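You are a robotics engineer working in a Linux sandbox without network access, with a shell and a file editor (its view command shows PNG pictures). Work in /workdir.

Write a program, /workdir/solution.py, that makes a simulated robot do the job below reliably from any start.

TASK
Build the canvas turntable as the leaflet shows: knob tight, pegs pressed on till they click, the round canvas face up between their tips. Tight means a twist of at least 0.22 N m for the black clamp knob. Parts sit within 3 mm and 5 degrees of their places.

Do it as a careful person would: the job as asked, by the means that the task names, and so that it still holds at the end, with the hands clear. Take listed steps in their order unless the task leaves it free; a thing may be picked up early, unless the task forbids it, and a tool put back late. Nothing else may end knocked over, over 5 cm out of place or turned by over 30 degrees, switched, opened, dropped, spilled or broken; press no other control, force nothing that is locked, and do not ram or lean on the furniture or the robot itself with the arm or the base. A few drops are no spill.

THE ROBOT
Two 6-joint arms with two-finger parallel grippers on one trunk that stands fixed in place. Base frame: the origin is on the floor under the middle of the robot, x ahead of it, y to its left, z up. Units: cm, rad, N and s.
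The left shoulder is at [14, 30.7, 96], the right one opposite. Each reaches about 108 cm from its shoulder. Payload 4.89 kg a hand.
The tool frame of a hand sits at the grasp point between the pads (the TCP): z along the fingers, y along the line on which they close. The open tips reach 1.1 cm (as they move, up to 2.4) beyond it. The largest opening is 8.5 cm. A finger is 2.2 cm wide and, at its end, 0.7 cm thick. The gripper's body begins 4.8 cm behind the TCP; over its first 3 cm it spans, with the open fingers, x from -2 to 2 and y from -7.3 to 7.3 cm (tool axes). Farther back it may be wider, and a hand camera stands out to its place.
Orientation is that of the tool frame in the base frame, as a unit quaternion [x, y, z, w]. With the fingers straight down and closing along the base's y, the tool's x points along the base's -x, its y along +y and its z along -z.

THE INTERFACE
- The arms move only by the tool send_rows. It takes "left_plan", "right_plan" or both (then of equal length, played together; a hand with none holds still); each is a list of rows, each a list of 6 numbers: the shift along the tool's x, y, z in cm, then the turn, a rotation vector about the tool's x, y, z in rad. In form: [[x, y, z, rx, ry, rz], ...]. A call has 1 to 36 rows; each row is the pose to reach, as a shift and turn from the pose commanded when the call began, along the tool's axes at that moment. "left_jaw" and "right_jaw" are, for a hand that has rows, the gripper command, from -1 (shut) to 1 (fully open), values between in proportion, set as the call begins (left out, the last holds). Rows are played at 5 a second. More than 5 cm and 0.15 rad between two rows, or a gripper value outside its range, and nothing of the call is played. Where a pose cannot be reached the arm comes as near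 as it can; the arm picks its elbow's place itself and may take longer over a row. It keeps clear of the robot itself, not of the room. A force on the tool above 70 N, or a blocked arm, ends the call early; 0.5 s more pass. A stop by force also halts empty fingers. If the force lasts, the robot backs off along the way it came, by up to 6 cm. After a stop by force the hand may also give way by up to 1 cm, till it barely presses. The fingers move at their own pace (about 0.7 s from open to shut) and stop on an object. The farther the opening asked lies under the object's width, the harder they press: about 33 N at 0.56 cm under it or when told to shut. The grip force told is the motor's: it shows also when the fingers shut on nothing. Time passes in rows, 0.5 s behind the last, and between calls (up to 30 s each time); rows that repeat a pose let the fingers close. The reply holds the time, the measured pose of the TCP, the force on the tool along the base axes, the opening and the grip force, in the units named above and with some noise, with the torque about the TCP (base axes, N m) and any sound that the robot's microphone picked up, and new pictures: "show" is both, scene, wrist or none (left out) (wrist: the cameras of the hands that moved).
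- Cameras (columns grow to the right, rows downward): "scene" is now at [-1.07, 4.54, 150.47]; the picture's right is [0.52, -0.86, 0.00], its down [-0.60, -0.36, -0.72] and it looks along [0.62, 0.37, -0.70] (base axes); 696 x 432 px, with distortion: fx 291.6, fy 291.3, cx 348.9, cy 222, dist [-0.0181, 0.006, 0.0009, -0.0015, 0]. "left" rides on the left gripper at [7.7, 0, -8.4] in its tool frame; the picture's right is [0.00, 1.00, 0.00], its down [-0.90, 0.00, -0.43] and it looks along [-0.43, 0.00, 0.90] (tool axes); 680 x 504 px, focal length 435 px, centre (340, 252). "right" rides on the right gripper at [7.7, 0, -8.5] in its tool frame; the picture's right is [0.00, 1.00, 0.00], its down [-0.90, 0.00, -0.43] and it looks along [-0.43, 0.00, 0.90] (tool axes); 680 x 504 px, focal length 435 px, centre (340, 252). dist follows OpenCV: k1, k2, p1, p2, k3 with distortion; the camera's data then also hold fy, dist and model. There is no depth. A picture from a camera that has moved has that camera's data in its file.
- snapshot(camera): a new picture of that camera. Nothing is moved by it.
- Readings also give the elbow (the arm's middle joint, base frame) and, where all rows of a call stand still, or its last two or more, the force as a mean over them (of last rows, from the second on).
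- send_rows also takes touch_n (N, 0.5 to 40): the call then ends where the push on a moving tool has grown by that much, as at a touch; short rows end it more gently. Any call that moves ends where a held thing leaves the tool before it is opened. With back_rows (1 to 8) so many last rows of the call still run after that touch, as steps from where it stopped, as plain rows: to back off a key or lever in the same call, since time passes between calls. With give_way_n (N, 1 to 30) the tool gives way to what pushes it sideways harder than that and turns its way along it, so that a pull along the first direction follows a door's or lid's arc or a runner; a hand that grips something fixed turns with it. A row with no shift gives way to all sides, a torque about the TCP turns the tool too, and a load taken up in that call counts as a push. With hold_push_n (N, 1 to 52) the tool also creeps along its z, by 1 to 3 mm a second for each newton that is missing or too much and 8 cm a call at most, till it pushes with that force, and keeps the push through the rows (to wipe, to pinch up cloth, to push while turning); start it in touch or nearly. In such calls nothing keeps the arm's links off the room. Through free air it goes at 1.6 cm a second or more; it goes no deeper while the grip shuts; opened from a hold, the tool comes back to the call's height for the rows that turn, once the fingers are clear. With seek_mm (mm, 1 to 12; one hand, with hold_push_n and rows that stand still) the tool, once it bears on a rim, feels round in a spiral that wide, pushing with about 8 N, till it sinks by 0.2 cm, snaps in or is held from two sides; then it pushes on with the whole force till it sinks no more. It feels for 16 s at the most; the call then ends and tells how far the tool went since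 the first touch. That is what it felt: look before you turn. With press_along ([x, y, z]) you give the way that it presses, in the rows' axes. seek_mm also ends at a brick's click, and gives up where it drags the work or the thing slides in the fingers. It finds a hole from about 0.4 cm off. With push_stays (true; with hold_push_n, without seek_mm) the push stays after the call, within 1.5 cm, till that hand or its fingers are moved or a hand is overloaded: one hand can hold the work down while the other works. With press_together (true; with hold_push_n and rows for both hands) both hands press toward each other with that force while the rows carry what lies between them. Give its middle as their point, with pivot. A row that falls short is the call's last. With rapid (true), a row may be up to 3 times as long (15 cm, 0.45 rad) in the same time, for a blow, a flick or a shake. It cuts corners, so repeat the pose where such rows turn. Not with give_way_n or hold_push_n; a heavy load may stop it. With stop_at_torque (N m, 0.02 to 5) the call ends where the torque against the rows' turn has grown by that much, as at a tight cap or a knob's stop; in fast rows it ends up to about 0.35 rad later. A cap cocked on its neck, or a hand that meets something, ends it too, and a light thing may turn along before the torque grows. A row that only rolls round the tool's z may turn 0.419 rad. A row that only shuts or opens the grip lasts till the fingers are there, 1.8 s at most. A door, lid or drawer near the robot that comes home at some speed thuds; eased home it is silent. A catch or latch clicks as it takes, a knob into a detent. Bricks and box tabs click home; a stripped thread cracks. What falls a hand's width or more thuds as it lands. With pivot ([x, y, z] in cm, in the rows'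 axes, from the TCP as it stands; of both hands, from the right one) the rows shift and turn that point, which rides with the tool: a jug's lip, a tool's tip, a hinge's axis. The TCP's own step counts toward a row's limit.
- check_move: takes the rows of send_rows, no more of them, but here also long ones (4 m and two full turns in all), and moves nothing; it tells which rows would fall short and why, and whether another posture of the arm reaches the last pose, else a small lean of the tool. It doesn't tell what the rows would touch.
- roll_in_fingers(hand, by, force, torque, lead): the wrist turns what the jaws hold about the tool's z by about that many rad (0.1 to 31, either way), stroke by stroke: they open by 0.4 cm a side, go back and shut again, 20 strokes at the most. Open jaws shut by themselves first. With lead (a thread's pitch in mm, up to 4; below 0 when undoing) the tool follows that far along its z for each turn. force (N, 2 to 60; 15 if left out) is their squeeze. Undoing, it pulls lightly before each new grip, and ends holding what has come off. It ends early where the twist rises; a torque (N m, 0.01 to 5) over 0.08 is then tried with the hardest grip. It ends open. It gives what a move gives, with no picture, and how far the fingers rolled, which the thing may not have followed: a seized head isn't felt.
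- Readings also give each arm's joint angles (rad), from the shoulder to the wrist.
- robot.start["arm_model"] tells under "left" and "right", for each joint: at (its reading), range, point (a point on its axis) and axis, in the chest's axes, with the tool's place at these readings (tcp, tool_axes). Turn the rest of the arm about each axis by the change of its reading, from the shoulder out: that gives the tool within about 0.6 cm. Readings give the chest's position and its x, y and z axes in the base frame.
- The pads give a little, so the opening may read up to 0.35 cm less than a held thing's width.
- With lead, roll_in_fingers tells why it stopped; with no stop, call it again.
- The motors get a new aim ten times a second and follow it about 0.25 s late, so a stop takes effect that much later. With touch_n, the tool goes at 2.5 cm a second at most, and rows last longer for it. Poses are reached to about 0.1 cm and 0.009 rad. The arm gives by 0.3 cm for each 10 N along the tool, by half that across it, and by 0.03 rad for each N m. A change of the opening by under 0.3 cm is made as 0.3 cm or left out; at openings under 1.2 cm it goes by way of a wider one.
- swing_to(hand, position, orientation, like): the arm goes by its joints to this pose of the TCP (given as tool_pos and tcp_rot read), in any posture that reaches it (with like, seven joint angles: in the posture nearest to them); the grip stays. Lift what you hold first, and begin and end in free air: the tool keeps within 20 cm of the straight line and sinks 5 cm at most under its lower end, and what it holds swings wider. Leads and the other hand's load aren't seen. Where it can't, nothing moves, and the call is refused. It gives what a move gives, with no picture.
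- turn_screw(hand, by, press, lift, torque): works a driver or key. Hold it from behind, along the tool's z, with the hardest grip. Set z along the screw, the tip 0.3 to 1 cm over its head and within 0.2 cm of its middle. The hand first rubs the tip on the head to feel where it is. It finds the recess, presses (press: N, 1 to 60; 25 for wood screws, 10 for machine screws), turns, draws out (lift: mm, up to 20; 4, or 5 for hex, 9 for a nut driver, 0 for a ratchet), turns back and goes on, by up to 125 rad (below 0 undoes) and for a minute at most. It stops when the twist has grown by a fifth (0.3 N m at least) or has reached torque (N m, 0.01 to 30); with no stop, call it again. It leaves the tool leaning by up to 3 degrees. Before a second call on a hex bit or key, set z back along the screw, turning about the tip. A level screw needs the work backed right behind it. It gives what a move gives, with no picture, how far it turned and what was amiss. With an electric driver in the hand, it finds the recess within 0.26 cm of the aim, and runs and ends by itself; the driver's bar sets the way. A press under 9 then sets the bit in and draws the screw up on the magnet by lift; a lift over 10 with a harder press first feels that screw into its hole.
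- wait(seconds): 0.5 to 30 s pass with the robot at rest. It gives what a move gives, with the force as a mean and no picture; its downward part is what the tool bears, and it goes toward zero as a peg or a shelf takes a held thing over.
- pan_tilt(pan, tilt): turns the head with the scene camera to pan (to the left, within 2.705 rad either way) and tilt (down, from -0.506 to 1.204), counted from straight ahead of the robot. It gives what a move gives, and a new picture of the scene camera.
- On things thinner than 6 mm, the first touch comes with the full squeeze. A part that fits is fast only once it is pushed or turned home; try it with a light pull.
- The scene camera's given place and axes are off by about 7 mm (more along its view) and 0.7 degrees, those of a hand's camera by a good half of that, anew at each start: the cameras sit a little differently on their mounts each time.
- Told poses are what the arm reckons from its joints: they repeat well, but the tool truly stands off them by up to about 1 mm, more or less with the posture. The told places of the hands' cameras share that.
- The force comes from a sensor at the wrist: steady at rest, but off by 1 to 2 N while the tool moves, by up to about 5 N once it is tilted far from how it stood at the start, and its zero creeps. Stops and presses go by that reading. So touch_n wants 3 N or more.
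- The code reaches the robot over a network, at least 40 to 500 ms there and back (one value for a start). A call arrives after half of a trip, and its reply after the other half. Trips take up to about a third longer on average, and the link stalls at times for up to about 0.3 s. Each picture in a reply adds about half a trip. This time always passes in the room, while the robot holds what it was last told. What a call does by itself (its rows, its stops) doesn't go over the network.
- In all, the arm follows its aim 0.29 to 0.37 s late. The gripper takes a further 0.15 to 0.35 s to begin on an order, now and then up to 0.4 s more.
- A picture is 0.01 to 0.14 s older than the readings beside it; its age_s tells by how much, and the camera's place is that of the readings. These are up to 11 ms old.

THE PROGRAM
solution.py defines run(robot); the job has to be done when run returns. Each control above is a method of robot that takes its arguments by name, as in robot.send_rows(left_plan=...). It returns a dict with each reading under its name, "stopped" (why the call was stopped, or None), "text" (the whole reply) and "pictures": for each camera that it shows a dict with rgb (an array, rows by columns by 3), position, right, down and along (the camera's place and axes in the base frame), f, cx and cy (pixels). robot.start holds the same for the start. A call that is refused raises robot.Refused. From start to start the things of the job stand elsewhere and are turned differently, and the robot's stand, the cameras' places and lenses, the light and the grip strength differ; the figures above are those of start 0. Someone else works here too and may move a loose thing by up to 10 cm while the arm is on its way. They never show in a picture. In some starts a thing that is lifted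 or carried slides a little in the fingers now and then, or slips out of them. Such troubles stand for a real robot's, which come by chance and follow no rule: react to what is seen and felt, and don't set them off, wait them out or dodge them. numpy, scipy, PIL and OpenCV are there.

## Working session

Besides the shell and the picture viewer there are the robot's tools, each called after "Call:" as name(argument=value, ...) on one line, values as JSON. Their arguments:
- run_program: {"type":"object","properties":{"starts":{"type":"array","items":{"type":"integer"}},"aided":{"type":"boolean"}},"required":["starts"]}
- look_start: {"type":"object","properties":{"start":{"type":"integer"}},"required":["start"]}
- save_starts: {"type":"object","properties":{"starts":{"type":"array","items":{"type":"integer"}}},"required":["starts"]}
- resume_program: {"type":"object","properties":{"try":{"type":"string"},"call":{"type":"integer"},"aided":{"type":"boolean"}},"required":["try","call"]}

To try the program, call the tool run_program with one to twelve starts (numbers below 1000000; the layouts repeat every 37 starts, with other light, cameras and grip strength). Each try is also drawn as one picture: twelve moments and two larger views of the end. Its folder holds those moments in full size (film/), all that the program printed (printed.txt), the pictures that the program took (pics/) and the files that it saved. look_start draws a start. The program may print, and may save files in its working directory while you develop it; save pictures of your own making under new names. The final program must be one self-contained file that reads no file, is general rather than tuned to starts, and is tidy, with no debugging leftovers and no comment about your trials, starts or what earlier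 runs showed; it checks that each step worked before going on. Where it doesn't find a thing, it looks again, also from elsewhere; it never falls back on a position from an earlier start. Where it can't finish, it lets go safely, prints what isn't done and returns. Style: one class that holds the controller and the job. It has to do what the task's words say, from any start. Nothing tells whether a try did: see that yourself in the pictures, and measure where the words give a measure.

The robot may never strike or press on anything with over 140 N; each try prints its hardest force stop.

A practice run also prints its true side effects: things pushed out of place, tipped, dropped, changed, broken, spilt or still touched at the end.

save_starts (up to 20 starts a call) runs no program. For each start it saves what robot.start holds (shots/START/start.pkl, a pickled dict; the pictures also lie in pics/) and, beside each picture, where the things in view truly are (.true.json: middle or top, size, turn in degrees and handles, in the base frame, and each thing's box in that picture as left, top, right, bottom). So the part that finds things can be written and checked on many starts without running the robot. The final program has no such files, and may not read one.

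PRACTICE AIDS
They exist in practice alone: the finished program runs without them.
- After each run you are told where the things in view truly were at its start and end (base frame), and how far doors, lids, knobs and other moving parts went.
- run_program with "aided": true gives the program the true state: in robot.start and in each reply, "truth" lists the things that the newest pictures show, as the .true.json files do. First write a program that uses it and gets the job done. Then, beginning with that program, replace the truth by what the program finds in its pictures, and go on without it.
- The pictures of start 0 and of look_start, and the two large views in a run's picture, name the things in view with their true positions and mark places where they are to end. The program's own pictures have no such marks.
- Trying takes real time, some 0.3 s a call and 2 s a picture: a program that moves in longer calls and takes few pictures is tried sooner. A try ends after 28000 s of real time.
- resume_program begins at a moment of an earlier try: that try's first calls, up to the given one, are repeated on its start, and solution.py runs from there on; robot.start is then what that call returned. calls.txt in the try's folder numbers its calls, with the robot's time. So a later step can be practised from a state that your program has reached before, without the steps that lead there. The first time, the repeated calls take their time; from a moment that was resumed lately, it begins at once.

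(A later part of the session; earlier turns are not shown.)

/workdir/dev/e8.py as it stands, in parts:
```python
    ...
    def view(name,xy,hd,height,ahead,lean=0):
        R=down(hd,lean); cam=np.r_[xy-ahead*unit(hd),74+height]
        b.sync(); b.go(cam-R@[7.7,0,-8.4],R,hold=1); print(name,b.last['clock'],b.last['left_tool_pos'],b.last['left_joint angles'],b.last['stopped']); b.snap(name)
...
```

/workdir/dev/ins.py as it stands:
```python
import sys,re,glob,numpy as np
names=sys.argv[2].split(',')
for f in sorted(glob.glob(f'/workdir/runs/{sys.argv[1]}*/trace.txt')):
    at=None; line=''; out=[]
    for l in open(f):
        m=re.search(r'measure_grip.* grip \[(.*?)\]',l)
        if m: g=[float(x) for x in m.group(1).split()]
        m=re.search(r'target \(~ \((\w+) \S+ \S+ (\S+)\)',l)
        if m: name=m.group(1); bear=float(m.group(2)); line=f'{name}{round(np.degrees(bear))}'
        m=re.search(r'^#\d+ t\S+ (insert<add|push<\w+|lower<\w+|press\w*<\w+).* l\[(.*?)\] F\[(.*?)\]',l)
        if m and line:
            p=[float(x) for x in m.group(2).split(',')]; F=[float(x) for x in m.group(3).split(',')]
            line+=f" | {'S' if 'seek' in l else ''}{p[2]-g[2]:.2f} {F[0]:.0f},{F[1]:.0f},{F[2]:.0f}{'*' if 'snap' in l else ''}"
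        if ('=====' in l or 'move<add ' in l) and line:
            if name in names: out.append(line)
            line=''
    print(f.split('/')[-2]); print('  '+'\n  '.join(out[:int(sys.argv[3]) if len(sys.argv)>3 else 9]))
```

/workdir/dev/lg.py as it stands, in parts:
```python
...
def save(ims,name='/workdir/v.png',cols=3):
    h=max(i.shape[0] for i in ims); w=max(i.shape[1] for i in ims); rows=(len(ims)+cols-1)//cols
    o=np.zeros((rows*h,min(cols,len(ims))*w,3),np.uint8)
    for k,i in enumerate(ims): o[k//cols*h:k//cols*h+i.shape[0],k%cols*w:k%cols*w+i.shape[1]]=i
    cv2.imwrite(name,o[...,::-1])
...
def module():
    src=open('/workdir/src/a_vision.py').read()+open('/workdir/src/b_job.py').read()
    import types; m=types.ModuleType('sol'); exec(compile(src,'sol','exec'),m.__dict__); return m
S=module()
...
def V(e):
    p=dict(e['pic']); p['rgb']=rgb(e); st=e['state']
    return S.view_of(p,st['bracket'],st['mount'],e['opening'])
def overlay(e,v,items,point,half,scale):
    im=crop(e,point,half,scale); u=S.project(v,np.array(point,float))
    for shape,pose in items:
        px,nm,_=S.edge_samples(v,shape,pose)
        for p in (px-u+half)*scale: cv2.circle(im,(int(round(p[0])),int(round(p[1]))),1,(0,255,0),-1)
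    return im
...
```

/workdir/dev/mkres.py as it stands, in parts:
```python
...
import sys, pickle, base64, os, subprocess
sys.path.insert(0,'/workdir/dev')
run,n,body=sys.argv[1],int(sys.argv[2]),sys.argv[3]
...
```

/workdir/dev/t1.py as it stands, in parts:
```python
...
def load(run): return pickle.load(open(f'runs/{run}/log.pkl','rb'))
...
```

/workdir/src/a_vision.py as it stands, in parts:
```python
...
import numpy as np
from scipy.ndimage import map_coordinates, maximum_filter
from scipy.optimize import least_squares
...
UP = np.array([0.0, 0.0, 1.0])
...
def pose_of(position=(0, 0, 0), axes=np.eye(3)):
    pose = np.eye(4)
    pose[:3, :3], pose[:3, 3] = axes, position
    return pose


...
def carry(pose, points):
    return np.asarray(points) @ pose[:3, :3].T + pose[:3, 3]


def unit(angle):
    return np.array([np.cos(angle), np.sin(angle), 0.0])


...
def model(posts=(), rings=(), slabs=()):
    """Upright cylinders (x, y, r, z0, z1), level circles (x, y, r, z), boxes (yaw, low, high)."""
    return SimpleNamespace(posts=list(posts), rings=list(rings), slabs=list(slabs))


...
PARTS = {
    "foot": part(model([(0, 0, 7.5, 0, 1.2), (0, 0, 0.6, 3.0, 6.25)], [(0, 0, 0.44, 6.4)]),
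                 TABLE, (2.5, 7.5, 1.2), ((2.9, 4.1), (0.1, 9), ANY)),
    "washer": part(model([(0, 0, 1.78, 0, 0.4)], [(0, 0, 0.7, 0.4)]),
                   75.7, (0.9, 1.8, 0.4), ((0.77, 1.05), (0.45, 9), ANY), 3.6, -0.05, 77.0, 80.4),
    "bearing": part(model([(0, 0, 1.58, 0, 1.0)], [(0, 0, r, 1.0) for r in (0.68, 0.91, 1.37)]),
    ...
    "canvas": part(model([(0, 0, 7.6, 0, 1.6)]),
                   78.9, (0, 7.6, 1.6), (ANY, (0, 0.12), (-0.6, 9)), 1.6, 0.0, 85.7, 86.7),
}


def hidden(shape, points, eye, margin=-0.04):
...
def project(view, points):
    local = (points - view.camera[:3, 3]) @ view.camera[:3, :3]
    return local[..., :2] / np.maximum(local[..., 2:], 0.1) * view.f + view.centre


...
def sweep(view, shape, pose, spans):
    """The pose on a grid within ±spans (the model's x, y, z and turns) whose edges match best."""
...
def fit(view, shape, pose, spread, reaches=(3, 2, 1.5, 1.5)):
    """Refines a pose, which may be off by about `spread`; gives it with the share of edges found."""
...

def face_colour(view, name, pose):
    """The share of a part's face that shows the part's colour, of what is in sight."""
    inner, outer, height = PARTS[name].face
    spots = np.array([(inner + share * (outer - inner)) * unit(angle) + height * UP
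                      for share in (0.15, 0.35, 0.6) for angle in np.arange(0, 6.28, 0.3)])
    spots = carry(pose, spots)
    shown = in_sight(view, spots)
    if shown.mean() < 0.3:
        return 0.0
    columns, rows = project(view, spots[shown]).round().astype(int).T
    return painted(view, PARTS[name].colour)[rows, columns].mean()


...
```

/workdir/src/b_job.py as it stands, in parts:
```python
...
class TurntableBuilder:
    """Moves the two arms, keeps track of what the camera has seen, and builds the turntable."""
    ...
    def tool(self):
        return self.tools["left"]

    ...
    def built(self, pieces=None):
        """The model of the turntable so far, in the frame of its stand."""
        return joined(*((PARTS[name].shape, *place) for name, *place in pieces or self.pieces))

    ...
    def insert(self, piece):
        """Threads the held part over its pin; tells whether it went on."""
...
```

```bash
cd /workdir && sed -i 's/\\S+ \\S+ (\\S+)\\)/\\S+ \\S+ ([-0-9.]+)\\)/' dev/ins.py; python3 dev/ins.py 014 peg | grep -v '^  $'; python3 dev/ins.py 014 washer,bearing,platter 3
```

```text
014_start39
  peg45 | 82.79 1,0,2 | 82.36 3,5,7 | S82.10 0,-1,3 | 81.56 -3,-4,24*
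  peg135 | 82.63 -0,0,1 | 82.26 -3,2,6 | 81.58 -6,2,26*
  peg225 | 82.76 0,1,1 | 82.34 -2,-4,8 | S82.07 -1,-3,8 | 81.53 -2,-2,19*
  peg315 | 82.52 -0,0,1 | 82.21 4,-2,7 | 81.59 -1,-1,26*
014_start40
  peg45 | 82.61 0,0,0 | 82.05 3,4,7 | 81.47 1,3,26*
  peg135 | 82.68 -0,0,1 | 82.02 -6,3,6 | 81.50 -10,4,27*
  peg225 | 82.64 -0,0,0 | 82.18 -3,-4,8 | 81.74 -5,-8,26 | 81.41 -8,-8,39*
  peg315 | 82.72 -0,0,-0 | 82.07 4,-3,6 | 81.47 2,-2,26*
014_start41
014_start43
014_start44
  peg45 | 82.70 0,-0,1 | 82.36 1,1,8 | S82.07 -0,-1,9 | 81.59 -2,-4,22*
  peg135 | 82.57 0,-0,2 | 82.22 -3,1,7 | 81.60 -9,4,26*
  peg225 | 82.52 0,0,1 | 82.16 -2,-4,8 | 81.54 -5,-8,24*
  peg315 | 82.53 -0,-0,1 | 82.32 2,-1,8 | S82.08 4,-4,8 | 81.88 3,-3,26 | 81.52 3,-2,40*
014_start45
  peg45 | 82.75 1,0,2 | 82.37 4,4,7 | S82.06 -0,-0,7 | 81.57 -3,-4,25*
  peg135 | 82.61 2,-1,1 | 82.19 -2,0,8 | 81.62 -8,3,26*
  peg225 | 82.46 0,-2,2 | 82.17 -1,-4,7 | 81.60 -6,-9,27*
  peg315 | 82.63 1,-0,1 | 82.32 5,-2,8 | S82.10 5,-3,8 | 81.89 4,-2,27 | 81.56 5,-2,39*
014_start46
  peg45 | 82.59 0,1,2 | 82.18 2,5,5 | 81.52 -0,5,26*
  peg135 | 82.68 0,1,1 | 82.30 -4,2,8
  peg135 | 82.80 -1,2,2 | 82.40 -6,4,7 | S82.04 -0,0,10 | 81.80 -3,-0,26 | 81.42 -6,-1,39*
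  peg225 | 82.81 0,1,2 | 82.37 -3,-4,6 | S81.95 -2,-3,8 | 81.48 -3,-3,25*
  peg315 | 82.57 0,1,2 | 82.13 3,-0,6 | 81.48 3,1,24*
014_start47
  peg45 | 82.57 1,1,2 | 82.20 2,3,6 | 81.47 1,1,26*
  peg135 | 82.73 -0,0,2 | 82.28 -3,2,6
  peg135 | 82.93 -1,-0,-0 | 82.29 -6,4,6
  peg135 | 82.75 -1,-0,1 | 82.29 -6,4,7
  peg135 | 82.61 -2,1,3 | 82.30 -6,4,7 | S81.90 -3,2,8 | 81.39 -5,1,25*
  peg225 | 82.64 -0,0,1 | 82.12 -4,-5,6 | 81.48 -7,-9,26*
  peg315 | 82.64 -2,-0,1 | 82.13 3,-4,5 | 81.48 1,-3,26*
014_start48
014_start49
014_start50
  peg45 | 82.52 0,0,1 | 82.21 1,2,8 | 81.61 -1,1,24*
  peg135 | 82.58 0,0,1 | 82.12 -3,2,7 | 81.59 -6,3,28*
  peg225 | 82.58 1,0,1 | 82.15 -2,-3,7 | 81.58 -6,-7,27*
  peg315 | 82.53 0,0,0 | 82.10 2,-1,8 | 81.57 2,-2,26*
014_start51
014_start39
  washer0 | 80.29 0,0,1 | 80.28 -1,-0,5 | 80.11 -2,-0,9 | S77.16 -0,-0,1
  bearing0 | 80.29 0,0,0 | 80.28 -1,0,5 | 80.25 -2,-0,10 | S77.41 0,1,1
  platter0 | 78.38 0,-0,-2
014_start40
  washer0 | 80.20 -0,0,0 | 79.46 0,-0,0
  bearing0 | 80.20 0,-0,0 | 80.20 -1,-0,5 | 80.07 -1,-0,8 | S77.35 -0,-0,0
  platter0 | 78.39 -0,-0,-2
014_start41
  washer0 | 80.19 0,-0,1 | 79.65 -0,0,0 | 77.92 0,-0,0
  bearing0 | 80.23 0,0,-0 | 80.22 -1,-0,5 | 80.20 -2,-1,9 | S79.79 5,-7,7 | S79.56 -7,9,10
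  bearing0 | 80.13 0,-0,0 | 80.13 -1,-0,5 | 79.99 -1,-0,8 | S79.75 -0,-0,1 | S79.73 0,0,0
014_start43
  washer0 | 77.08 0,0,0
  bearing0 | 80.16 1,-1,0 | 80.14 -0,-1,4 | 80.02 -2,-1,9 | S79.77 0,1,1 | S79.73 1,0,0
  bearing0 | 80.18 0,-0,1 | 80.17 -1,-0,4 | 79.99 -2,-1,9 | S79.69 2,0,1 | S79.66 -0,1,0
014_start44
  washer0 | 80.01 0,-0,1 | 79.55 2,2,2 | 78.78 3,2,3
  bearing0 | 80.18 0,0,0 | 80.18 -1,-0,5 | 80.00 -2,-1,9 | S79.81 1,0,1 | S79.77 1,-0,1
  bearing0 | 80.16 0,-0,0 | 80.16 -1,-0,5 | 80.11 -2,-1,9 | S79.54 -0,-0,2 | S79.51 0,0,1
014_start45
  washer0 | 80.22 1,0,0 | 79.38 0,0,0
  bearing0 | 77.40 0,0,2
  platter0 | 78.40 0,1,-3
014_start46
  washer0 | 77.08 0,0,0
  bearing0 | 77.39 0,0,2
  platter0 | 78.42 -0,-0,-2
014_start47
  washer0 | 77.05 0,0,1
  bearing0 | 80.20 -0,-0,1 | 80.20 -1,-0,5 | 79.99 -2,-0,9 | S79.67 8,-7,9 | S77.40 0,-1,2
  platter0 | 78.42 0,-1,-2
014_start48
  washer0 | 80.17 1,-0,-1 | 79.32 0,0,0
  bearing0 | 80.19 0,0,0 | 80.19 -1,-0,5 | 80.00 -0,1,9 | S79.69 1,0,0 | S79.68 1,-1,0
  bearing0 | 80.20 0,0,0 | 80.20 -1,0,5 | 79.97 -2,-1,9 | S79.69 0,-1,0 | S79.62 -0,-0,1
014_start49
  washer0 | 80.01 1,-0,0 | 79.70 2,-2,2 | 79.07 2,-2,3
  bearing0 | 80.19 -0,0,1 | 79.75 0,1,1 | 78.20 0,0,1 | S77.37 1,1,2
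  platter0 | 78.41 -0,0,-1
014_start50
  washer0 | 80.20 0,-0,1 | 79.48 0,-0,0
  bearing0 | 77.40 0,0,1
  platter0 | 80.18 0,-0,-4 | 79.62 0,0,-3 | 78.37 -4,-1,11
014_start51
  washer0 | 77.16 0,0,1
  bearing0 | 80.16 -0,-0,0 | 80.15 -1,-1,5 | 80.03 -1,-0,8 | S79.90 1,-1,1 | S79.84 0,0,0
  bearing0 | 80.17 -0,-0,1 | 80.17 -2,-1,5 | 79.98 0,0,7 | S79.67 5,-3,5 | S79.60 0,-1,0
```

```bash
cd /workdir && cut -c1-220 runs/015_start51/trace.txt | sed -E 's/Mz[-0-9.]* //; s/j7 [-0-9.]*//; s/stopped in row ([0-9]+).*/STOP \1/' | tail -32; cat runs/015_start51/printed.txt | tail; ls runs/015_start51; tail -30 solution.py | cut -c1-200
```

```text
#64 t140.7 move n5  l[61.78, 45.52, 83.71] F[-0.4, 0.0, -0.8] w3.13 
#65 t142.3 move n3  l[61.82, 45.55, 83.35] F[0.1, -0.2, -0.3] w3.13 
#66 t145.5  n21 {'touch_n': 4} l[61.78, 45.57, 82.66] F[0.2, -0.3, 0.1] w3.13  STOP 12
#67 t148.4 push n10 {'hold_push_n': 10} l[61.81, 45.57, 82.49] F[2.1, -1.0, 9.2] w3.13 
#68 t149.9 ease_off n3  l[61.81, 45.58, 82.49] F[3.5, -1.0, 4.6] w3.13 
#69 t151.5 ease_off n3  l[61.8, 45.57, 82.49] F[4.9, -0.7, -0.5] w3.13 
#70 t153.1  n3  l[61.81, 45.57, 82.49] F[5.5, 0.0, -5.3] w3.13 
#71 t154.8 move n4  l[61.79, 45.58, 83.67] F[0.3, -0.2, -0.7] w3.13 
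#72 t156.3 move n3  l[61.77, 45.52, 83.42] F[0.0, 0.0, -0.2] w3.13 
#73 t159.4  n21 {'touch_n': 4} l[61.86, 45.56, 82.67] F[0.5, 0.2, -0.5] w3.13  STOP 11
#74 t162.3 push n10 {'hold_push_n': 10} l[61.92, 45.55, 82.46] F[-1.9, -0.3, 9.6] w3.13 
#75 t164.1 ease_off n3  l[61.92, 45.55, 82.46] F[-0.3, 0.1, 2.7] w3.13 
#76 t165.7 ease_off n3  l[61.92, 45.55, 82.46] F[0.1, 0.3, 0.6] w3.13 
#77 t167.2  n3  l[61.92, 45.55, 82.46] F[0.7, 0.4, -5.2] w3.13 
#78 t169.2 move n5  l[61.86, 45.5, 83.65] F[0.3, -0.1, -0.8] w3.13 
#79 t170.7 move n3  l[61.76, 45.54, 83.43] F[0.6, -0.1, -0.8] w3.13 
#80 t173.9  n21 {'touch_n': 4} l[61.72, 45.55, 82.67] F[0.8, -0.5, -0.5] w3.13  STOP 11
#81 t176.8 push n10 {'hold_push_n': 10} l[61.76, 45.55, 82.45] F[0.2, 1.3, 9.5] w3.13 
#82 t178.4 ease_off n3  l[61.76, 45.55, 82.45] F[2.0, 1.4, 2.0] w3.13 
#83 t180.0 ease_off n3  l[61.76, 45.55, 82.45] F[2.6, 1.7, 0.0] w3.13 
#84 t181.5  n3  l[61.76, 45.55, 82.45] F[3.4, 2.0, -5.1] w3.13 
#85 t183.5 move n5  l[61.73, 45.51, 83.65] F[0.1, -0.1, -0.9] w3.13 
#86 t185.0 move n3  l[61.74, 45.53, 83.43] F[-0.2, -0.5, -0.8] w3.13 
#87 t188.1  n21 {'touch_n': 4} l[61.82, 45.56, 82.66] F[0.3, -0.2, -1.0] w3.13  STOP 11
#88 t190.7 push n8 {'hold_push_n': 10} l[61.86, 45.53, 82.47] F[-3.6, -0.9, 9.1] w3.13 
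#89 t193.2 push n8 {'hold_push_n': 14} l[61.86, 45.53, 82.47] F[-4.4, -1.5, 14.1] w3.13 
#90 t195.8 push n8 {'hold_push_n': 18} l[61.87, 45.53, 82.26] F[0.2, -1.3, 15.7] w3.13 
#91 t198.3 push n8 {'hold_push_n': 22} l[61.87, 45.53, 82.04] F[-1.2, -1.5, 20.9] w3.13 
#92 t200.8 push n8 {'hold_push_n': 26} l[61.91, 45.55, 81.43] F[-1.0, -1.8, 21.3] w3.1 
#93 t203.8 push n10 {'hold_push_n': 10} l[61.91, 45.55, 81.43] F[1.7, -1.0, 8.5] w3.1 
#94 t205.3 ease_off n3  l[61.91, 45.55, 81.43] F[3.3, -0.7, 3.8] w3.1 
#95 t206.9 ease_off n3  l[61.91, 45.55, 81.43] F[4.4, -0.8, -0.8] w3.1 
 push10      z79.96 xy[61.76 45.55] tilt[1.49 0.34] F[0.2, 1.3, 9.5] M[0.03, 0.0, 0.04] None
 pull        z79.96 xy[61.76 45.55] tilt[1.49 0.34] F[3.4, 2.0, -5.1] M[0.08, -0.16, 0.03] None
touch 0 0    z80.17 xy[61.82 45.56] tilt[0.   0.23] F[0.3, -0.2, -1.0] M[-0.01, -0.06, 0.02] stopped in row 11 (left h
 push10      z79.98 xy[61.86 45.53] tilt[0.   0.23] F[-3.6, -0.9, 9.1] M[0.0, -0.08, 0.01] None
 push14      z79.98 xy[61.86 45.53] tilt[0.   0.34] F[-4.4, -1.5, 14.1] M[0.05, 0.0, 0.02] None
 push18      z79.77 xy[61.87 45.53] tilt[0.34 0.23] F[0.2, -1.3, 15.7] M[0.05, -0.02, 0.01] None
 push22      z79.55 xy[61.87 45.53] tilt[0.34 0.23] F[-1.2, -1.5, 20.9] M[-0.01, -0.02, 0.08] None
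 push26      z78.94 xy[61.91 45.55] tilt[0.34 0.23] F[-1.0, -1.8, 21.3] M[0.03, 0.02, 0.08] None
 end         z78.94 xy[61.91 45.55] tilt[0.34 0.23] F[1.7, -1.0, 8.5] M[0.04, -0.12, 0.03] None
 eased       z78.94 xy[61.91 45.55] tilt[0.23 0.23] F[4.4, -0.8, -0.8] M[0.09, -0.11, 0.03] None
calls.txt
film
film.png
log.pk
pics
printed.txt
solution.py
trace.txt
    print(f"{tag:12s} z{b.part_height():.2f} xy{t[:2,3]} tilt{np.degrees(t[:2,2]).round(2)} F{r['left_ft_force']} M{r['left_moment']} {str(r['stopped'])[:25]}")
def body(b):
    b.measure_grip(b.look()); home=b.tool.copy()
    seat=upright(np.r_[b.stand[:2,3],77.4]); rd(b,'hover')
    def go(tx,ty):
        b.move(b.holding(pose_of(seat[:3,3]+3.5*UP,turn(np.radians([tx,ty,0]))@(home@b.held.grip)[:3,:3])),1.0)
        now=b.tool@b.held.grip
        above=pose_of(b.tool[:3,3]+np.r_[seat[:2,3]-now[:2,3],80.4-now[2,3]],b.tool[:3,:3])
        b.play([raised(above,-d) for d in np.arange(-0.35,1.3,0.08)],touch_n=4); rd(b,f'touch {tx} {ty}')
    def up():
        b.ease_off(); b.play([raised(b.tool,0.2)]*3); rd(b,' pull')
        b.move(raised(b.tool,81-b.part_height()),0.5)
    for tx,ty in ((0,0),(1.2,0),(-1.2,0),(0,1.2),(0,-1.2)):
        go(tx,ty)
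        if b.part_height()>79.4:
            b.push(10,rows=10); rd(b,' push10')
        up()
    go(0,0)
    for f in (10,14,18,22,26,30,35):
        if b.part_height()<79: break
        b.push(f,rows=8); rd(b,f' push{f}')
    b.push(10,rows=10); rd(b,' end'); b.ease_off(); rd(b,' eased')

def run(robot):
    import base64
    try:
        p=Proxy(robot); p.n=48
        b=TurntableBuilder.__new__(TurntableBuilder); b.__dict__.update(DEFAULTS); b.__dict__.update(pickle.loads(base64.b64decode(BLOB))); b.robot=p; STATE['b']=b
        b.take(p.wait(seconds=0.5)); body(b)
    except BaseException: say(traceback.format_exc()); print(traceback.format_exc()[-600:])
```

```bash
cd /workdir && ls runs/015_start51/film runs/015_start51/pics | head -30; tail -5 runs/015_start51/calls.txt | cut -c1-200
```

```text
runs/015_start51/film:
00_0s.png
01_16s.png
02_43s.png
03_60s.png
04_73s.png
05_91s.png
06_105s.png
07_127s.png
08_142s.png
09_159s.png
10_188s.png
11_207s.png

runs/015_start51/pics:
063_left.json
063_left.png
066_left.json
066_left.png
91 198.3 s send_rows
92 200.8 s send_rows
93 203.8 s send_rows
94 205.3 s send_rows
95 206.9 s send_rows
```

View /workdir/runs/015_start51/film.png

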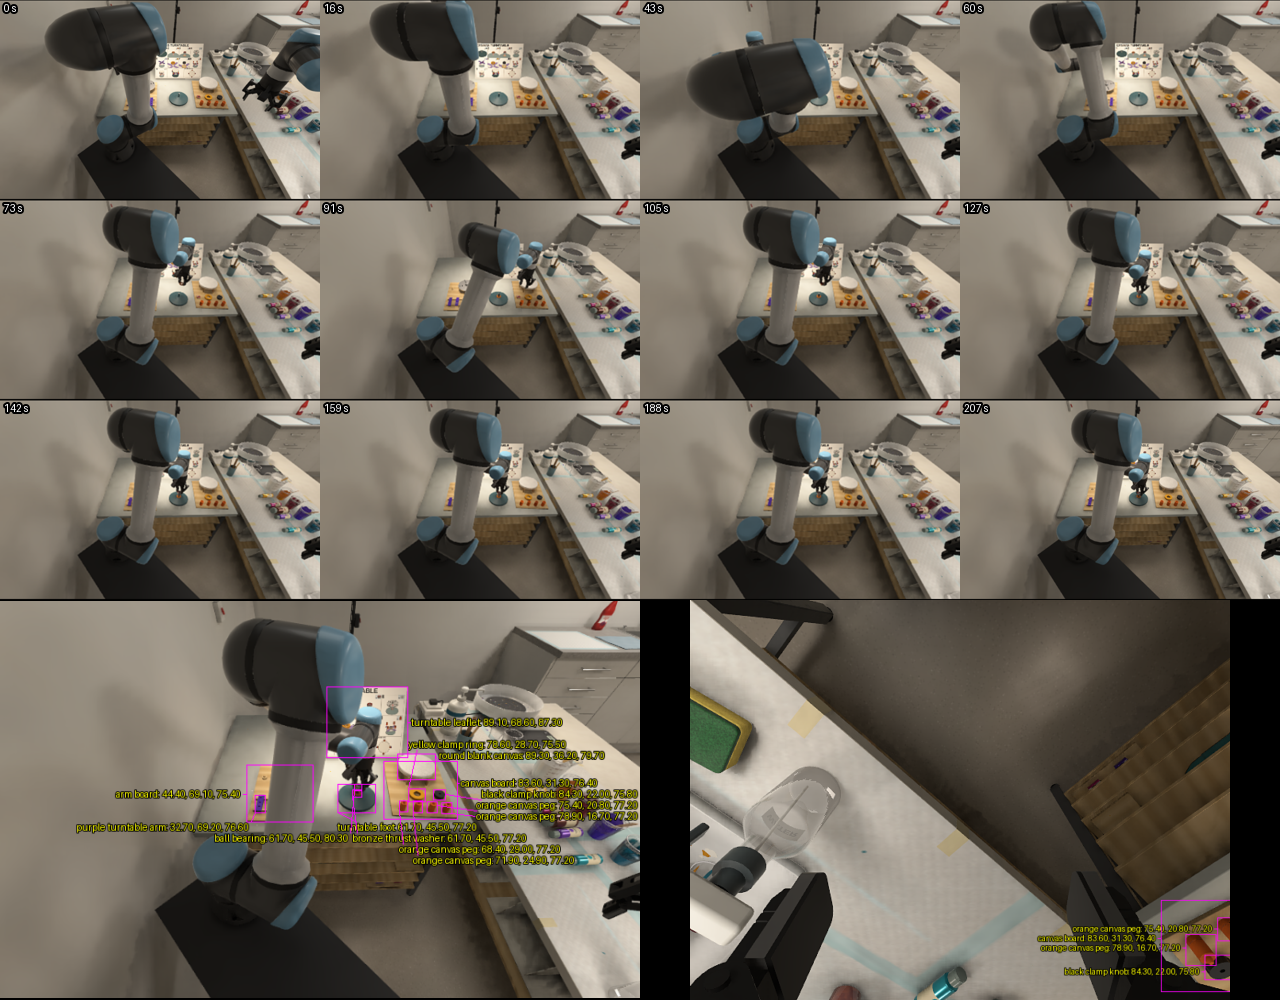

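```bash
cd /workdir && f(){ grep -v LOOK | sed -E 's/Mz[-0-9.]* //; s/j7 [-0-9.]*//; s/stopped in row ([0-9]+).*/STOP \1/; s/sup \[[^]]*\]//' | cut -c1-200; }; awk '/===== washer@/{p=1} /bearing FAILED/{p=0} p' runs/014_start51/trace.txt | f | sed -n 6,42p; for s in 39 40 41 43 44 45 46 47 48 49 50 51; do echo -n "$s "; awk '/===== washer@/{p=1} p' runs/014_start$s/trace.txt | grep -E "measure_grip|follow" | sed -n 3,4p | sed -E 's/sup \[[^]]*\]//; s/measure_grip .~. -> True//; s/follow .~. -> True//; s/yaw.*tilt0.0//' | tr -d '\n' | tr -s ' '; echo; done
```

```text
#42 t99.5 set_opening<pick<add n1 {'left_jaw': -1.0} l[73.68, 34.58, 77.39] F[0.3, 0.3, 0.4] w3.17 
#43 t101.7 move<pick<add n6  l[73.67, 34.59, 81.46] F[0.0, 0.0, -1.4] w3.17 
    measure_grip (~) -> True  grip [-0.06 -0.01  2.49] tilt [-0.1  0.2] at [73.72 34.63 78.93] true ([73.5, 34.6, 79.5], -50.0, 0)
    pick (bearing) -> True  
#45 t104.9 travel<look_at_turntable<insert n8  l[64.56, 45.45, 89.96] F[0.2, -0.2, -0.8] w3.17 
    measure_grip (~) -> True  grip [-0.06 -0.01  2.49] tilt [-0.1  0.2] at [64.6  45.46 87.44] true ([64.4, 45.4, 88.0], -40.0, 1)
    follow (~) -> True  P[61.84 45.53 74.  ] yaw0.0 tilt0.0 true [([61.7, 45.5, 77.2], -40.0, 0)] 
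    target (~ (bearing 3.40 0.00 0.00)) -> P[61.84 45.53 77.4 ] yaw0.0 tilt0.0  
#47 t109.8 move<insert<add n5 {'touch_n': 8} l[61.84, 45.56, 83.49] F[0.1, 0.1, -0.2] w3.17 
    measure_grip (~) -> True  grip [-0.06 -0.01  2.49] tilt [-0.1  0.2] at [61.86 45.61 81.01] true ([61.7, 45.5, 81.5], -40.0, 0)
#49 t113.3 insert<add n24 {'touch_n': 4} l[61.85, 45.46, 82.65] F[-0.1, -0.5, 0.4] w3.17  STOP 10
#50 t115.3 push<insert<add n5 {'hold_push_n': 5} l[61.86, 45.46, 82.64] F[-1.2, -0.9, 4.8] w3.17 
#51 t117.3 push<insert<add n5 {'hold_push_n': 10} l[61.92, 45.48, 82.52] F[-1.2, -0.2, 7.6] w3.17 
#52 t123.4 push<insert<add n5 {'hold_push_n': 10, 'seek_mm': 2} l[61.77, 45.56, 82.39] F[1.0, -0.6, 0.7] w3.13  the left tool went since the first touch: [-0.13, 0.1, -0.12] STOP 5
#53 t129.5 push<insert<add n5 {'hold_push_n': 10, 'seek_mm': 4} l[61.77, 45.48, 82.33] F[0.2, 0.4, 0.2] w3.13  the left tool went since the first touch: [-0.01, -0.1, -0.06] STOP 5
    insert ((bearing 3.40 0.00 0.00)) -> False  79.84
#54 t131.4 move<add n5  l[61.78, 45.41, 85.34] F[0.5, -0.5, -1.2] w3.13 
#55 t133.4 travel<look_at_turntable<insert n5  l[64.57, 45.55, 89.95] F[0.0, -0.2, -1.1] w3.13 
    measure_grip (~) -> True  grip [-0.09 -0.01  2.49] tilt [-0.1  0.2] at [64.63 45.55 87.44] true ([64.4, 45.5, 88.0], -43.0, 1)
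    follow (~) -> True  P[61.85 45.5  74.  ] yaw0.0 tilt0.0 true [([61.7, 45.5, 77.2], -40.0, 0)] 
    target (~ (bearing 3.40 0.00 0.00)) -> P[61.85 45.5  77.4 ] yaw0.0 tilt0.0  
#57 t138.2 move<insert<add n5 {'touch_n': 8} l[61.73, 45.5, 83.48] F[-0.1, -0.5, -0.5] w3.13 
    measure_grip (~) -> True  grip [-0.1  -0.01  2.49] tilt [-0.1  0.2] at [61.8  45.53 80.95] true ([61.6, 45.5, 81.5], -44.0, 1)
#59 t142.2 insert<add n24 {'touch_n': 4} l[61.85, 45.5, 82.66] F[-0.2, -0.3, 0.6] w3.13  STOP 13
#60 t144.1 push<insert<add n5 {'hold_push_n': 5} l[61.85, 45.5, 82.66] F[-2.1, -0.7, 5.1] w3.13 
#61 t146.2 push<insert<add n5 {'hold_push_n': 10} l[61.88, 45.48, 82.47] F[0.4, 0.3, 6.9] w3.13 
#62 t163.4 push<insert<add n5 {'hold_push_n': 10, 'seek_mm': 2} l[61.83, 45.45, 82.16] F[5.1, -3.0, 5.3] w3.1  the left tool went since the first touch: [-0.02, -0.02, -0.29]
#63 t174.9 push<insert<add n5 {'hold_push_n': 10, 'seek_mm': 4} l[61.86, 45.5, 82.09] F[0.4, -1.0, 0.1] w3.1  the left tool went since the first touch: [0.02, 0.05, -0.07] STOP 5
    insert ((bearing 3.40 0.00 0.00)) -> False  79.6
#64 t176.8 move<add n5  l[61.9, 45.51, 85.12] F[-0.4, 0.0, -0.7] w3.1 
#65 t178.8 travel<look_at_turntable<insert n5  l[64.55, 45.47, 89.97] F[-0.5, 0.1, -0.7] w3.1 
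    measure_grip (~) -> True  grip [-0.11 -0.01  2.49] tilt [-0.1  0.2] at [64.59 45.46 87.45] true ([64.4, 45.4, 88.1], -45.0, 1)
    follow (~) -> True  P[61.68 45.46 74.  ] yaw0.0 tilt0.0 true [([61.5, 45.4, 77.2], -40.0, 0)] 
    target (~ (bearing 3.40 0.00 0.00)) -> P[61.68 45.46 77.4 ] yaw0.0 tilt0.0  
#67 t183.7 move<insert<add n5 {'touch_n': 8} l[61.56, 45.47, 83.43] F[0.2, 0.3, 0.0] w3.1 
    measure_grip (~) -> True  grip [-0.11 -0.01  2.49] tilt [-0.1  0.2] at [61.64 45.5  80.94] true ([61.4, 45.4, 81.5], -44.0, 1)
#69 t187.8 insert<add n24 {'touch_n': 4} l[61.69, 45.44, 82.61] F[0.4, -0.1, 0.7] w3.1  STOP 13
39  P[59.45 47.86 74. ] true [([59.4, 48.0, 77.2], -76.0, 0)] grip [ 0.01 -0.08 2.48] tilt [-0. -0.1] at [59.43 47.89 80.95] true ([59.5, 48.0, 81.4], -34.0, 0)
40  P[64.91 47.13 74. ] true [([64.7, 47.1, 77.2], -64.0, 0)] grip [-0.08 0.01 2.5 ] tilt [0.2 0.1] at [64.97 47.1 80.9 ] true ([64.8, 47.1, 81.4], -39.0, 0)
41  grip [-0.01 0.06 2.5 ] tilt [0.2 0.2] at [62.64 50.98 87.58] true ([62.5, 50.9, 88.1], -45.0, 0) P[60.01 50.93 74. ] true [([59.8, 50.9, 77.2], -49.0, 0)] 
43  P[61.64 55.11 74. ] true [([61.7, 54.9, 77.2], -71.0, 0)] grip [0.03 0.21 2.51] tilt [-0.2 -0.3] at [61.62 55.04 80.97] true ([61.7, 54.9, 81.4], -35.0, 0)
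44  P[64.46 55.21 74. ] true [([64.4, 55.0, 77.2], -53.0, 0)] grip [0.02 0.22 2.57] tilt [ 0.1 -0.1] at [64.42 55.2 80.88] true ([64.3, 55.0, 81.4], -45.0, 1)
45  P[66.29 49.78 74. ] true [([66.2, 49.7, 77.2], -24.0, 0)] grip [0.02 0.12 2.51] tilt [0. 0.2] at [66.26 49.8 80.94] true ([66.2, 49.7, 81.4], -36.0, 0)
46  P[59.97 52.14 74. ] true [([59.9, 52.0, 77.2], -27.0, 0)] grip [0.05 0.1 2.53] tilt [-0.2 0.2] at [59.97 52.11 80.85] true ([59.9, 52.0, 81.4], -37.0, 0)
47  P[66.42 48.2 74. ] true [([66.3, 48.2, 77.2], -68.0, 0)] grip [-0.01 0.09 2.51] tilt [0. 0.] at [66.43 48.28 80.92] true ([66.3, 48.2, 81.4], -46.0, 0)
48  P[59.96 47.5 74. ] true [([59.8, 47.3, 77.2], -40.0, 0)] grip [-0.04 0.08 2.62] tilt [-0. -0.2] at [60.03 47.52 80.96] true ([59.8, 47.4, 81.5], -40.0, 1)
49  P[66.46 47.73 74. ] true [([66.5, 47.8, 77.2], -56.0, 0)] grip [ 0.02 -0.16 2.52] tilt [-0. 0.] at [66.46 47.75 80.96] true ([66.6, 47.9, 81.5], -46.0, 0)
50  P[68.11 53.79 74. ] true [([68.0, 53.7, 77.2], -52.0, 0)] grip [-0.04 0.11 2.54] tilt [ 0.2 -0. ] at [68.15 53.77 80.93] true ([68.1, 53.7, 81.5], -37.0, 0)
51  P[61.84 45.53 74. ] true [([61.7, 45.5, 77.2], -40.0, 0)] grip [-0.06 -0.01 2.49] tilt [-0.1 0.2] at [61.86 45.61 81.01] true ([61.7, 45.5, 81.5], -40.0, 0)
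```

```bash
cd /workdir && python3 dev/ins.py 013 washer,bearing 4;  python3 dev/ins.py 012 washer,bearing 3; f(){ grep -v LOOK | sed -E 's/Mz[-0-9.]* //; s/j7 [-0-9.]*//; s/stopped in row ([0-9]+).*/STOP \1/; s/sup \[[^]]*\]//' | cut -c1-200; }; awk '/===== washer@/{p=1} /===== bearing/{p=0} p' runs/013_start51/trace.txt | f | sed -n 6,24p
```

```text
013_start38
  washer0 | 77.08 1,0,2
  bearing0 | 77.39 1,-0,2
013_start42
  washer0 | 76.95 1,-0,0
  bearing0 | 80.23 0,-0,-0 | 78.03 0,-1,0 | 77.39 -4,-1,12
013_start47
  washer0 | 77.04 -1,-0,0
  bearing0 | 80.18 -0,0,1 | 79.99 -3,-1,12 | 79.98 -3,-1,12 | 80.76 -2,-1,8 | 80.76 -1,-1,8
013_start51
  washer0 | 80.32 -0,-0,0 | 80.27 -1,-0,5
  washer0 | 80.31 0,-0,0 | S77.14 0,0,1 | 77.14 -1,0,5
  bearing0 | 80.18 0,0,-0 | 79.99 -3,-0,11 | 79.96 -2,-0,11 | 80.92 -2,0,8 | 80.92 -1,-0,8
#53 t113.0 set_opening<pick<add n1 {'left_jaw': -1.0} l[73.78, 34.58, 77.43] F[0.4, 0.0, 0.1] w3.17 
#54 t115.2 move<pick<add n6  l[73.74, 34.56, 81.47] F[0.1, -0.1, -0.9] w3.17 
    measure_grip (~) -> True  grip [-0.01  0.01  2.53] tilt [ 0.1 -0.1] at [73.72 34.61 78.92] true ([73.5, 34.6, 79.4], -50.0, 0)
    pick (bearing) -> True  
#56 t118.3 travel<look_at_turntable<insert n8  l[64.46, 45.43, 90.09] F[0.2, -0.3, -0.9] w3.17 
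    measure_grip (~) -> True  grip [-0.01  0.01  2.53] tilt [ 0.1 -0.1] at [64.48 45.46 87.53] true ([64.3, 45.4, 88.1], -41.0, 1)
    follow (~) -> True  P[61.87 45.52 74.  ] yaw0.0 tilt0.0 true [([61.7, 45.5, 77.2], -40.0, 0)] 
    target (~ (bearing 3.40 0.00 0.00)) -> P[61.87 45.52 77.4 ] yaw0.0 tilt0.0  
#58 t121.0 move<insert<add n5  l[61.89, 45.48, 83.43] F[0.4, -0.2, -0.5] w3.17 
    measure_grip (~) -> True  grip [-0.02  0.01  2.53] tilt [ 0.1 -0.1] at [61.83 45.51 80.9 ] true ([61.6, 45.4, 81.4], -40.0, 0)
#60 t124.8 insert<add n22 {'touch_n': 4} l[61.9, 45.5, 82.71] F[0.3, 0.0, -0.5] w3.17  STOP 12
#61 t126.7 push<insert<add n5 {'hold_push_n': 12} l[61.97, 45.55, 82.52] F[-2.7, -0.2, 11.3] w3.13 
#62 t128.7 push<insert<add n5 {'hold_push_n': 12} l[62.0, 45.55, 82.49] F[-2.1, -0.3, 10.7] w3.13 
#63 t130.0 ease_off<insert<add n2  l[62.0, 45.55, 82.49] F[0.6, 1.6, 3.8] w3.13 
    insert ((bearing 3.40 0.00 0.00)) -> True  79.96
#64 t132.0 set_opening<release<add n1 {'left_jaw': 0.06} l[62.0, 45.55, 82.49] F[-0.3, -0.1, 0.0] w4.54 
#65 t134.1 travel<seated<add n6  l[64.5, 45.51, 91.81] F[-0.4, -0.2, -0.7] w4.54 
    follow (~) -> True  P[61.84 45.55 74.  ] yaw0.0 tilt0.0 true [([61.7, 45.5, 77.2], -40.0, 0)] 
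    seated ((bearing 3.40 0.00 0.00)) -> False  [([61.7, 45.5, 80.5], -41.0, 1)]
```

```bash
cd /workdir && f(){ grep -v LOOK | sed -E 's/Mz[-0-9.]* //; s/j7 [-0-9.]*//; s/stopped in row ([0-9]+).*/STOP \1/; s/sup \[[^]]*\]//' | cut -c1-170; }; for s in 51 47; do awk '/seated ..bearing/{p=1} /===== bearing/{if(p){print; exit}} p' runs/013_start$s/trace.txt | f | head -14; done; grep -c . runs/013_start*/trace.txt; for s in 38 42 47 51; do cat runs/013_start$s/printed.txt | head -3 | cut -c1-300; done
```

```text
    seated ((bearing 3.40 0.00 0.00)) -> False  [([61.7, 45.5, 80.5], -41.0, 1)]
#67 t136.7 travel<press_home<add n5 {'left_jaw': -0.6} l[61.87, 45.46, 85.31] F[-0.3, 0.7, 0.1] w1.73 
#68 t139.3 move<press_home<add n18 {'touch_n': 4} l[61.93, 45.47, 83.45] F[0.2, 0.4, 0.3] w1.73  STOP 9
#69 t141.8 push<press_home<add n8 {'hold_push_n': 8} l[61.93, 45.47, 83.45] F[-1.5, 0.0, 7.8] w1.73 
#70 t144.4 push<press_home<add n8 {'hold_push_n': 8} l[61.93, 45.47, 83.45] F[-1.4, -0.3, 7.7] w1.73 
#71 t145.8 ease_off<press_home<add n2  l[61.93, 45.47, 83.45] F[-0.4, 0.2, 3.4] w1.73 
#72 t147.8 travel<seated<add n5  l[64.52, 45.57, 91.89] F[-0.5, 0.1, -0.6] w1.73 
    follow (~) -> True  P[61.85 45.52 74.  ] yaw0.0 tilt0.0 true [([61.7, 45.5, 77.2], -40.0, 0)] 
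    seated ((bearing 3.40 0.00 0.00)) -> False  [([61.7, 45.5, 80.5], -41.0, 0)]
===== bearing FAILED@73
    seated ((bearing 3.40 0.00 0.00)) -> False  [([66.3, 48.2, 80.5], -45.0, 0)]
#56 t109.1 travel<press_home<add n5 {'left_jaw': -0.6} l[66.41, 48.18, 85.29] F[0.5, -0.2, 0.1] w1.73 
#57 t111.5 move<press_home<add n17 {'touch_n': 4} l[66.37, 48.16, 83.32] F[0.1, -0.5, 1.4] w1.73  STOP 9
#58 t114.0 push<press_home<add n8 {'hold_push_n': 8} l[66.36, 48.16, 83.32] F[-1.6, -0.6, 7.7] w1.73 
#59 t116.4 push<press_home<add n8 {'hold_push_n': 8} l[66.36, 48.16, 83.32] F[-1.4, -0.8, 7.8] w1.73 
#60 t117.6 ease_off<press_home<add n2  l[66.36, 48.16, 83.32] F[0.0, -0.5, 3.2] w1.73 
#61 t119.6 travel<seated<add n6  l[69.18, 48.21, 91.86] F[-0.4, -0.4, 0.0] w1.73 
    follow (~) -> True  P[66.44 48.16 74.  ] yaw0.0 tilt0.0 true [([66.3, 48.2, 77.2], -68.0, 0)] 
    seated ((bearing 3.40 0.00 0.00)) -> False  [([66.3, 48.2, 80.5], -45.0, 0)]
===== bearing FAILED@62
runs/013_start38/trace.txt:493
runs/013_start42/trace.txt:549
runs/013_start47/trace.txt:117
runs/013_start51/trace.txt:133
washer@36 bearing@52 platter@68 arm@84 arm@100 arm FAILED@111 arm@129 arm@145 ring@161 knob@221 peg@242 peg@262 peg@282 peg FAILED@311 Stopped: the peg isn't to be found lying flat. Not done: peg, canvas.
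washer@36 bearing@55 platter@74 arm@90 arm@106 arm@122 arm@138 ring@154 knob@211 peg FAILED@222 peg@243 peg@273 peg FAILED@302 peg FAILED@350 Stopped: the peg isn't to be found lying flat. Not done: peg, peg, canvas.
washer@36 bearing FAILED@62 Stopped: the bearing isn't to be found lying flat. Not done: bearing, platter, arm, arm, arm, arm, ring, knob, peg, peg, peg, peg, canvas.
washer@47 bearing FAILED@73 Stopped: the bearing isn't to be found lying flat. Not done: bearing, platter, arm, arm, arm, arm, ring, knob, peg, peg, peg, peg, canvas.
```

```bash
cd /workdir && cp -r src bak/src15 && python3 - <<'E'
import re
p='src/a_vision.py'; s=open(p).read()
s=s.replace('''85.7, 86.7),
}
''','''85.7, 86.7),
}
CANVAS_RIM = model([(0, 0, 7.6, 0, 1.2)], [(0, 0, 7.6, 1.33), (0, 0, 7.6, 1.48), (0, 0, 7.48, 1.6)])
''')
s=s.replace('''def face_colour(view, name, pose):''','''def between_ends(view, pose):
    """The pose of the canvas seen edge-on, shifted in its plane to where its two ends show."""
    _, radius, thickness = PARTS["canvas"].face
    eye = carry(np.linalg.inv(pose), view.camera[:3, 3]) * (1, 1, 0)
    middle, half = np.arctan2(-eye[1], -eye[0]), np.arcsin(radius / np.linalg.norm(eye))
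    offsets, heights = np.arange(-0.12, 0.12, 0.0005), np.linspace(0.05, thickness - 0.05, 40)
    ends = []
    for angles in (middle - half - offsets, middle + half + offsets):
        spots = eye + radius / np.tan(half) * np.c_[np.cos(angles), np.sin(angles), 0 * angles]
        pixels = project(view, carry(pose, spots + heights[:, None, None] * UP)).astype(np.float32)
        strip = cv2.remap(24 * np.sqrt(view.smooth + 4), pixels, None, cv2.INTER_CUBIC,
                          borderMode=cv2.BORDER_REPLICATE)
        bands = strip.reshape(10, 4, -1, 3).mean(1)
        slopes = 4 * np.linalg.norm(gaussian_filter1d(bands, 2, axis=1, order=1), axis=2)
        clear = (slopes ** 2 / (slopes ** 2 + (1.5 * view.noise) ** 2)).mean(0)
        likely = clear * np.sqrt(np.sqrt(slopes).mean(0)) * np.exp(-0.5 * (offsets / 0.07) ** 2)
        ends.append(angles[likely.argmax()])
    return pose @ pose_of(eye + radius / np.sin((ends[1] - ends[0]) / 2) * unit(np.mean(ends)))


def face_colour(view, name, pose):''')
s=s.replace('from scipy.ndimage import map_coordinates, maximum_filter','from scipy.ndimage import gaussian_filter1d, maximum_filter')
open(p,'w').write(s)
E
grep -n map_coord src/*.py; cat > /tmp/b.py <<'E'
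import sys,pickle; sys.path.insert(0,'/workdir/dev')
from lg import *
globals().update({k:getattr(S,k) for k in 'carry project unit UP fit sweep model nudged pose_of'.split()})
D=pickle.load(open('/tmp/canv.pk','rb'))
shape=S.CANVAS_RIM; ims=[]
for s,n,e in D:
    k=[x[1] for x in D if x[0]==s].index(n)
    if k<1: continue
    v=V(e); t=[t for t in e['truth'] if t['name']=='round blank canvas'][0]; tp=[t for t in e['truth'] if t['name'] in('aluminium platter','black clamp knob')][0]
    g=e['state']['held'].grip.copy(); g[:3,3]=(0,0.8,6.65)
    g0=[x for x in D if x[0]==s][0][2]['state']['held'].grip; g[:3,:3]=g0[:3,:3]
    p=v.tool@g
    p=sweep(v,shape,p,[0,0,0.25,0.04,0.04,0]); p,sup=fit(v,shape,p,[0,0,0.1,0.02,0.02,0])
    p=S.between_ends(v,p); p,sup=fit(v,shape,p,[0,0,0.1,0.02,0.02,0])
    b=S.TurntableBuilder.__new__(S.TurntableBuilder); b.__dict__.update(e['state']); old=b.stand
    v.blockers.append((S.PARTS['canvas'].shape,p))
    sh=b.built([q for q in b.pieces if q[0] in('peg','knob','ring')])
    st=sweep(v,sh,old,[0.3,0.3,0.2,0,0,0.03]); st,s2=fit(v,sh,st,[1,1,0.3,0,0,0.05])
    tr=np.array(t['centre'][:2])-tp['centre'][:2]
    print(s,n,'sup %.2f %.2f'%(sup,s2),'err top',p[:2,3]-old[:2,3]-tr,'err side',p[:2,3]-st[:2,3]-tr,'shift',st[:3,3]-old[:3,3])
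    if k==2 and len(ims)<4: ims.append(overlay(e,v,[(sh,st),(shape,p)],p[:3,3]-3*UP,250,1))
save(ims,cols=2)
E
python3 /tmp/b.py; for s in 39 40 44 45 46 47 50; do grep -E "add_canvas n13" runs/014_start$s/trace.txt | cut -c1-120;  grep -E "seated ..canvas" runs/014_start$s/trace.txt | sed -E 's/.*\[\(/(/'; done
```

```text
39 327 sup 0.55 0.61 err top [-0.16  0.11] err side [-0.15 -0.07] shift [-0.02  0.17 -0.11]
39 329 sup 0.50 0.56 err top [-0.12  0.29] err side [-0.08  0.15] shift [-0.04  0.14 -0.01]
39 331 sup 0.52 0.54 err top [-0.18  0.11] err side [-0.14 -0.04] shift [-0.04  0.15 -0.01]
40 338 sup 0.55 0.61 err top [-0.05  0.04] err side [-0.03  0.05] shift [-0.02 -0.01 -0.16]
40 340 sup 0.40 0.51 err top [-0.11  0.02] err side [-0.01  0.05] shift [-0.1  -0.03 -0.13]
40 342 sup 0.49 0.53 err top [-0.1  -0.07] err side [-0.02 -0.02] shift [-0.08 -0.05 -0.14]
44 453 sup 0.52 0.61 err top [-0.21  0.05] err side [-0.12  0.03] shift [-0.09  0.02 -0.14]
44 455 sup 0.53 0.54 err top [-0.14  0.07] err side [0.04 0.1 ] shift [-0.19 -0.04 -0.09]
44 457 sup 0.52 0.50 err top [-0.11  0.08] err side [-0.17  0.04] shift [ 0.05  0.04 -0.14]
45 324 sup 0.58 0.66 err top [-0.24 -0.03] err side [-0.11 -0.02] shift [-0.13 -0.01 -0.08]
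45 326 sup 0.50 0.52 err top [-0.37  0.01] err side [-0.25 -0.02] shift [-0.12  0.03 -0.05]
45 328 sup 0.55 0.53 err top [-0.18  0.03] err side [-0.01 -0.01] shift [-0.17  0.04 -0.04]
46 341 sup 0.60 0.64 err top [-0.16 -0.02] err side [-0.1  -0.05] shift [-0.06  0.03 -0.14]
46 343 sup 0.60 0.55 err top [-0.09 -0.06] err side [-0.08 -0.09] shift [-0.01  0.03 -0.1 ]
46 345 sup 0.60 0.59 err top [-0.1  -0.04] err side [-0.02 -0.04] shift [-0.08 -0.   -0.08]
47 361 sup 0.51 0.65 err top [-0.23  0.03] err side [-0.08  0.09] shift [-0.15 -0.05 -0.16]
47 363 sup 0.48 0.55 err top [-0.33 -0.04] err side [-0.18 -0.01] shift [-0.15 -0.03 -0.15]
47 365 sup 0.49 0.56 err top [-0.23  0.02] err side [-0.12  0.05] shift [-0.12 -0.03 -0.16]
50 333 sup 0.73 0.59 err top [-0.27 -0.05] err side [-0.2  -0.13] shift [-0.07  0.08 -0.16]
50 335 sup 0.66 0.49 err top [-0.27 -0.03] err side [-0.15 -0.05] shift [-0.12  0.02 -0.1 ]
50 337 sup 0.65 0.53 err top [-0.2  0.1] err side [-0.05  0.07] shift [-0.16  0.03 -0.09]
#322 t676.6 move<pick_canvas<add_canvas n13 {'touch_n': 6} l[83.48, 30.85, 80.07] F[-3.7, -2.0, 0.9] Mz-0.16 w3.64 j7 -1
#333 t694.6 add_canvas n13 {'touch_n': 3} l[52.69, 45.58, 87.49] F[-3.1, -1.0, 2.4] Mz0.05 w1.56 j7 -1.578 stopped in ro
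([59.7, 47.6, 87.1], -40.0, 19)]
#333 t709.9 move<pick_canvas<add_canvas n13 {'touch_n': 6} l[82.5, 31.68, 80.01] F[-2.0, 5.2, -2.9] Mz-0.78 w3.64 j7 -1.
#344 t728.7 add_canvas n13 {'touch_n': 3} l[58.29, 45.25, 87.52] F[-1.5, 5.1, 0.0] Mz-0.86 w1.56 j7 -1.557 stopped in ro
([62.9, 44.5, 85.8], -83.0, 16)]
#459 t1053.8 add_canvas n13 {'touch_n': 3} l[57.05, 53.21, 87.51] F[0.5, -2.4, 1.6] Mz0.35 w1.56 j7 -1.59 stopped in row
([63.5, 54.3, 86.8], -75.0, 6)]
#330 t718.6 add_canvas n13 {'touch_n': 3} l[59.45, 48.05, 87.39] F[3.2, -2.0, 1.6] Mz0.35 w1.56 j7 -1.564 stopped in row
([65.9, 49.3, 86.8], -75.0, 6)]
#347 t755.8 add_canvas n13 {'touch_n': 3} l[53.13, 49.74, 87.49] F[4.4, 1.2, 1.7] Mz-0.05 w1.57 j7 -1.564 stopped in row
([59.7, 51.5, 87.2], -71.0, 5)]
#367 t772.1 add_canvas n13 {'touch_n': 3} l[59.33, 46.39, 87.51] F[0.9, 2.3, -4.2] Mz-0.39 w1.57 j7 -1.559 stopped in ro
([66.1, 47.4, 87.2], -77.0, 5)]
#328 t730.3 move<pick_canvas<add_canvas n13 {'touch_n': 6} l[82.44, 31.74, 79.95] F[-1.9, -0.5, -1.0] Mz-0.11 w3.63 j7 -
#339 t750.6 add_canvas n13 {'touch_n': 3} l[61.33, 51.85, 87.55] F[0.6, -0.9, 0.1] Mz0.07 w1.56 j7 -1.574 stopped in row
([67.8, 52.9, 87.1], -77.0, 5)]
```

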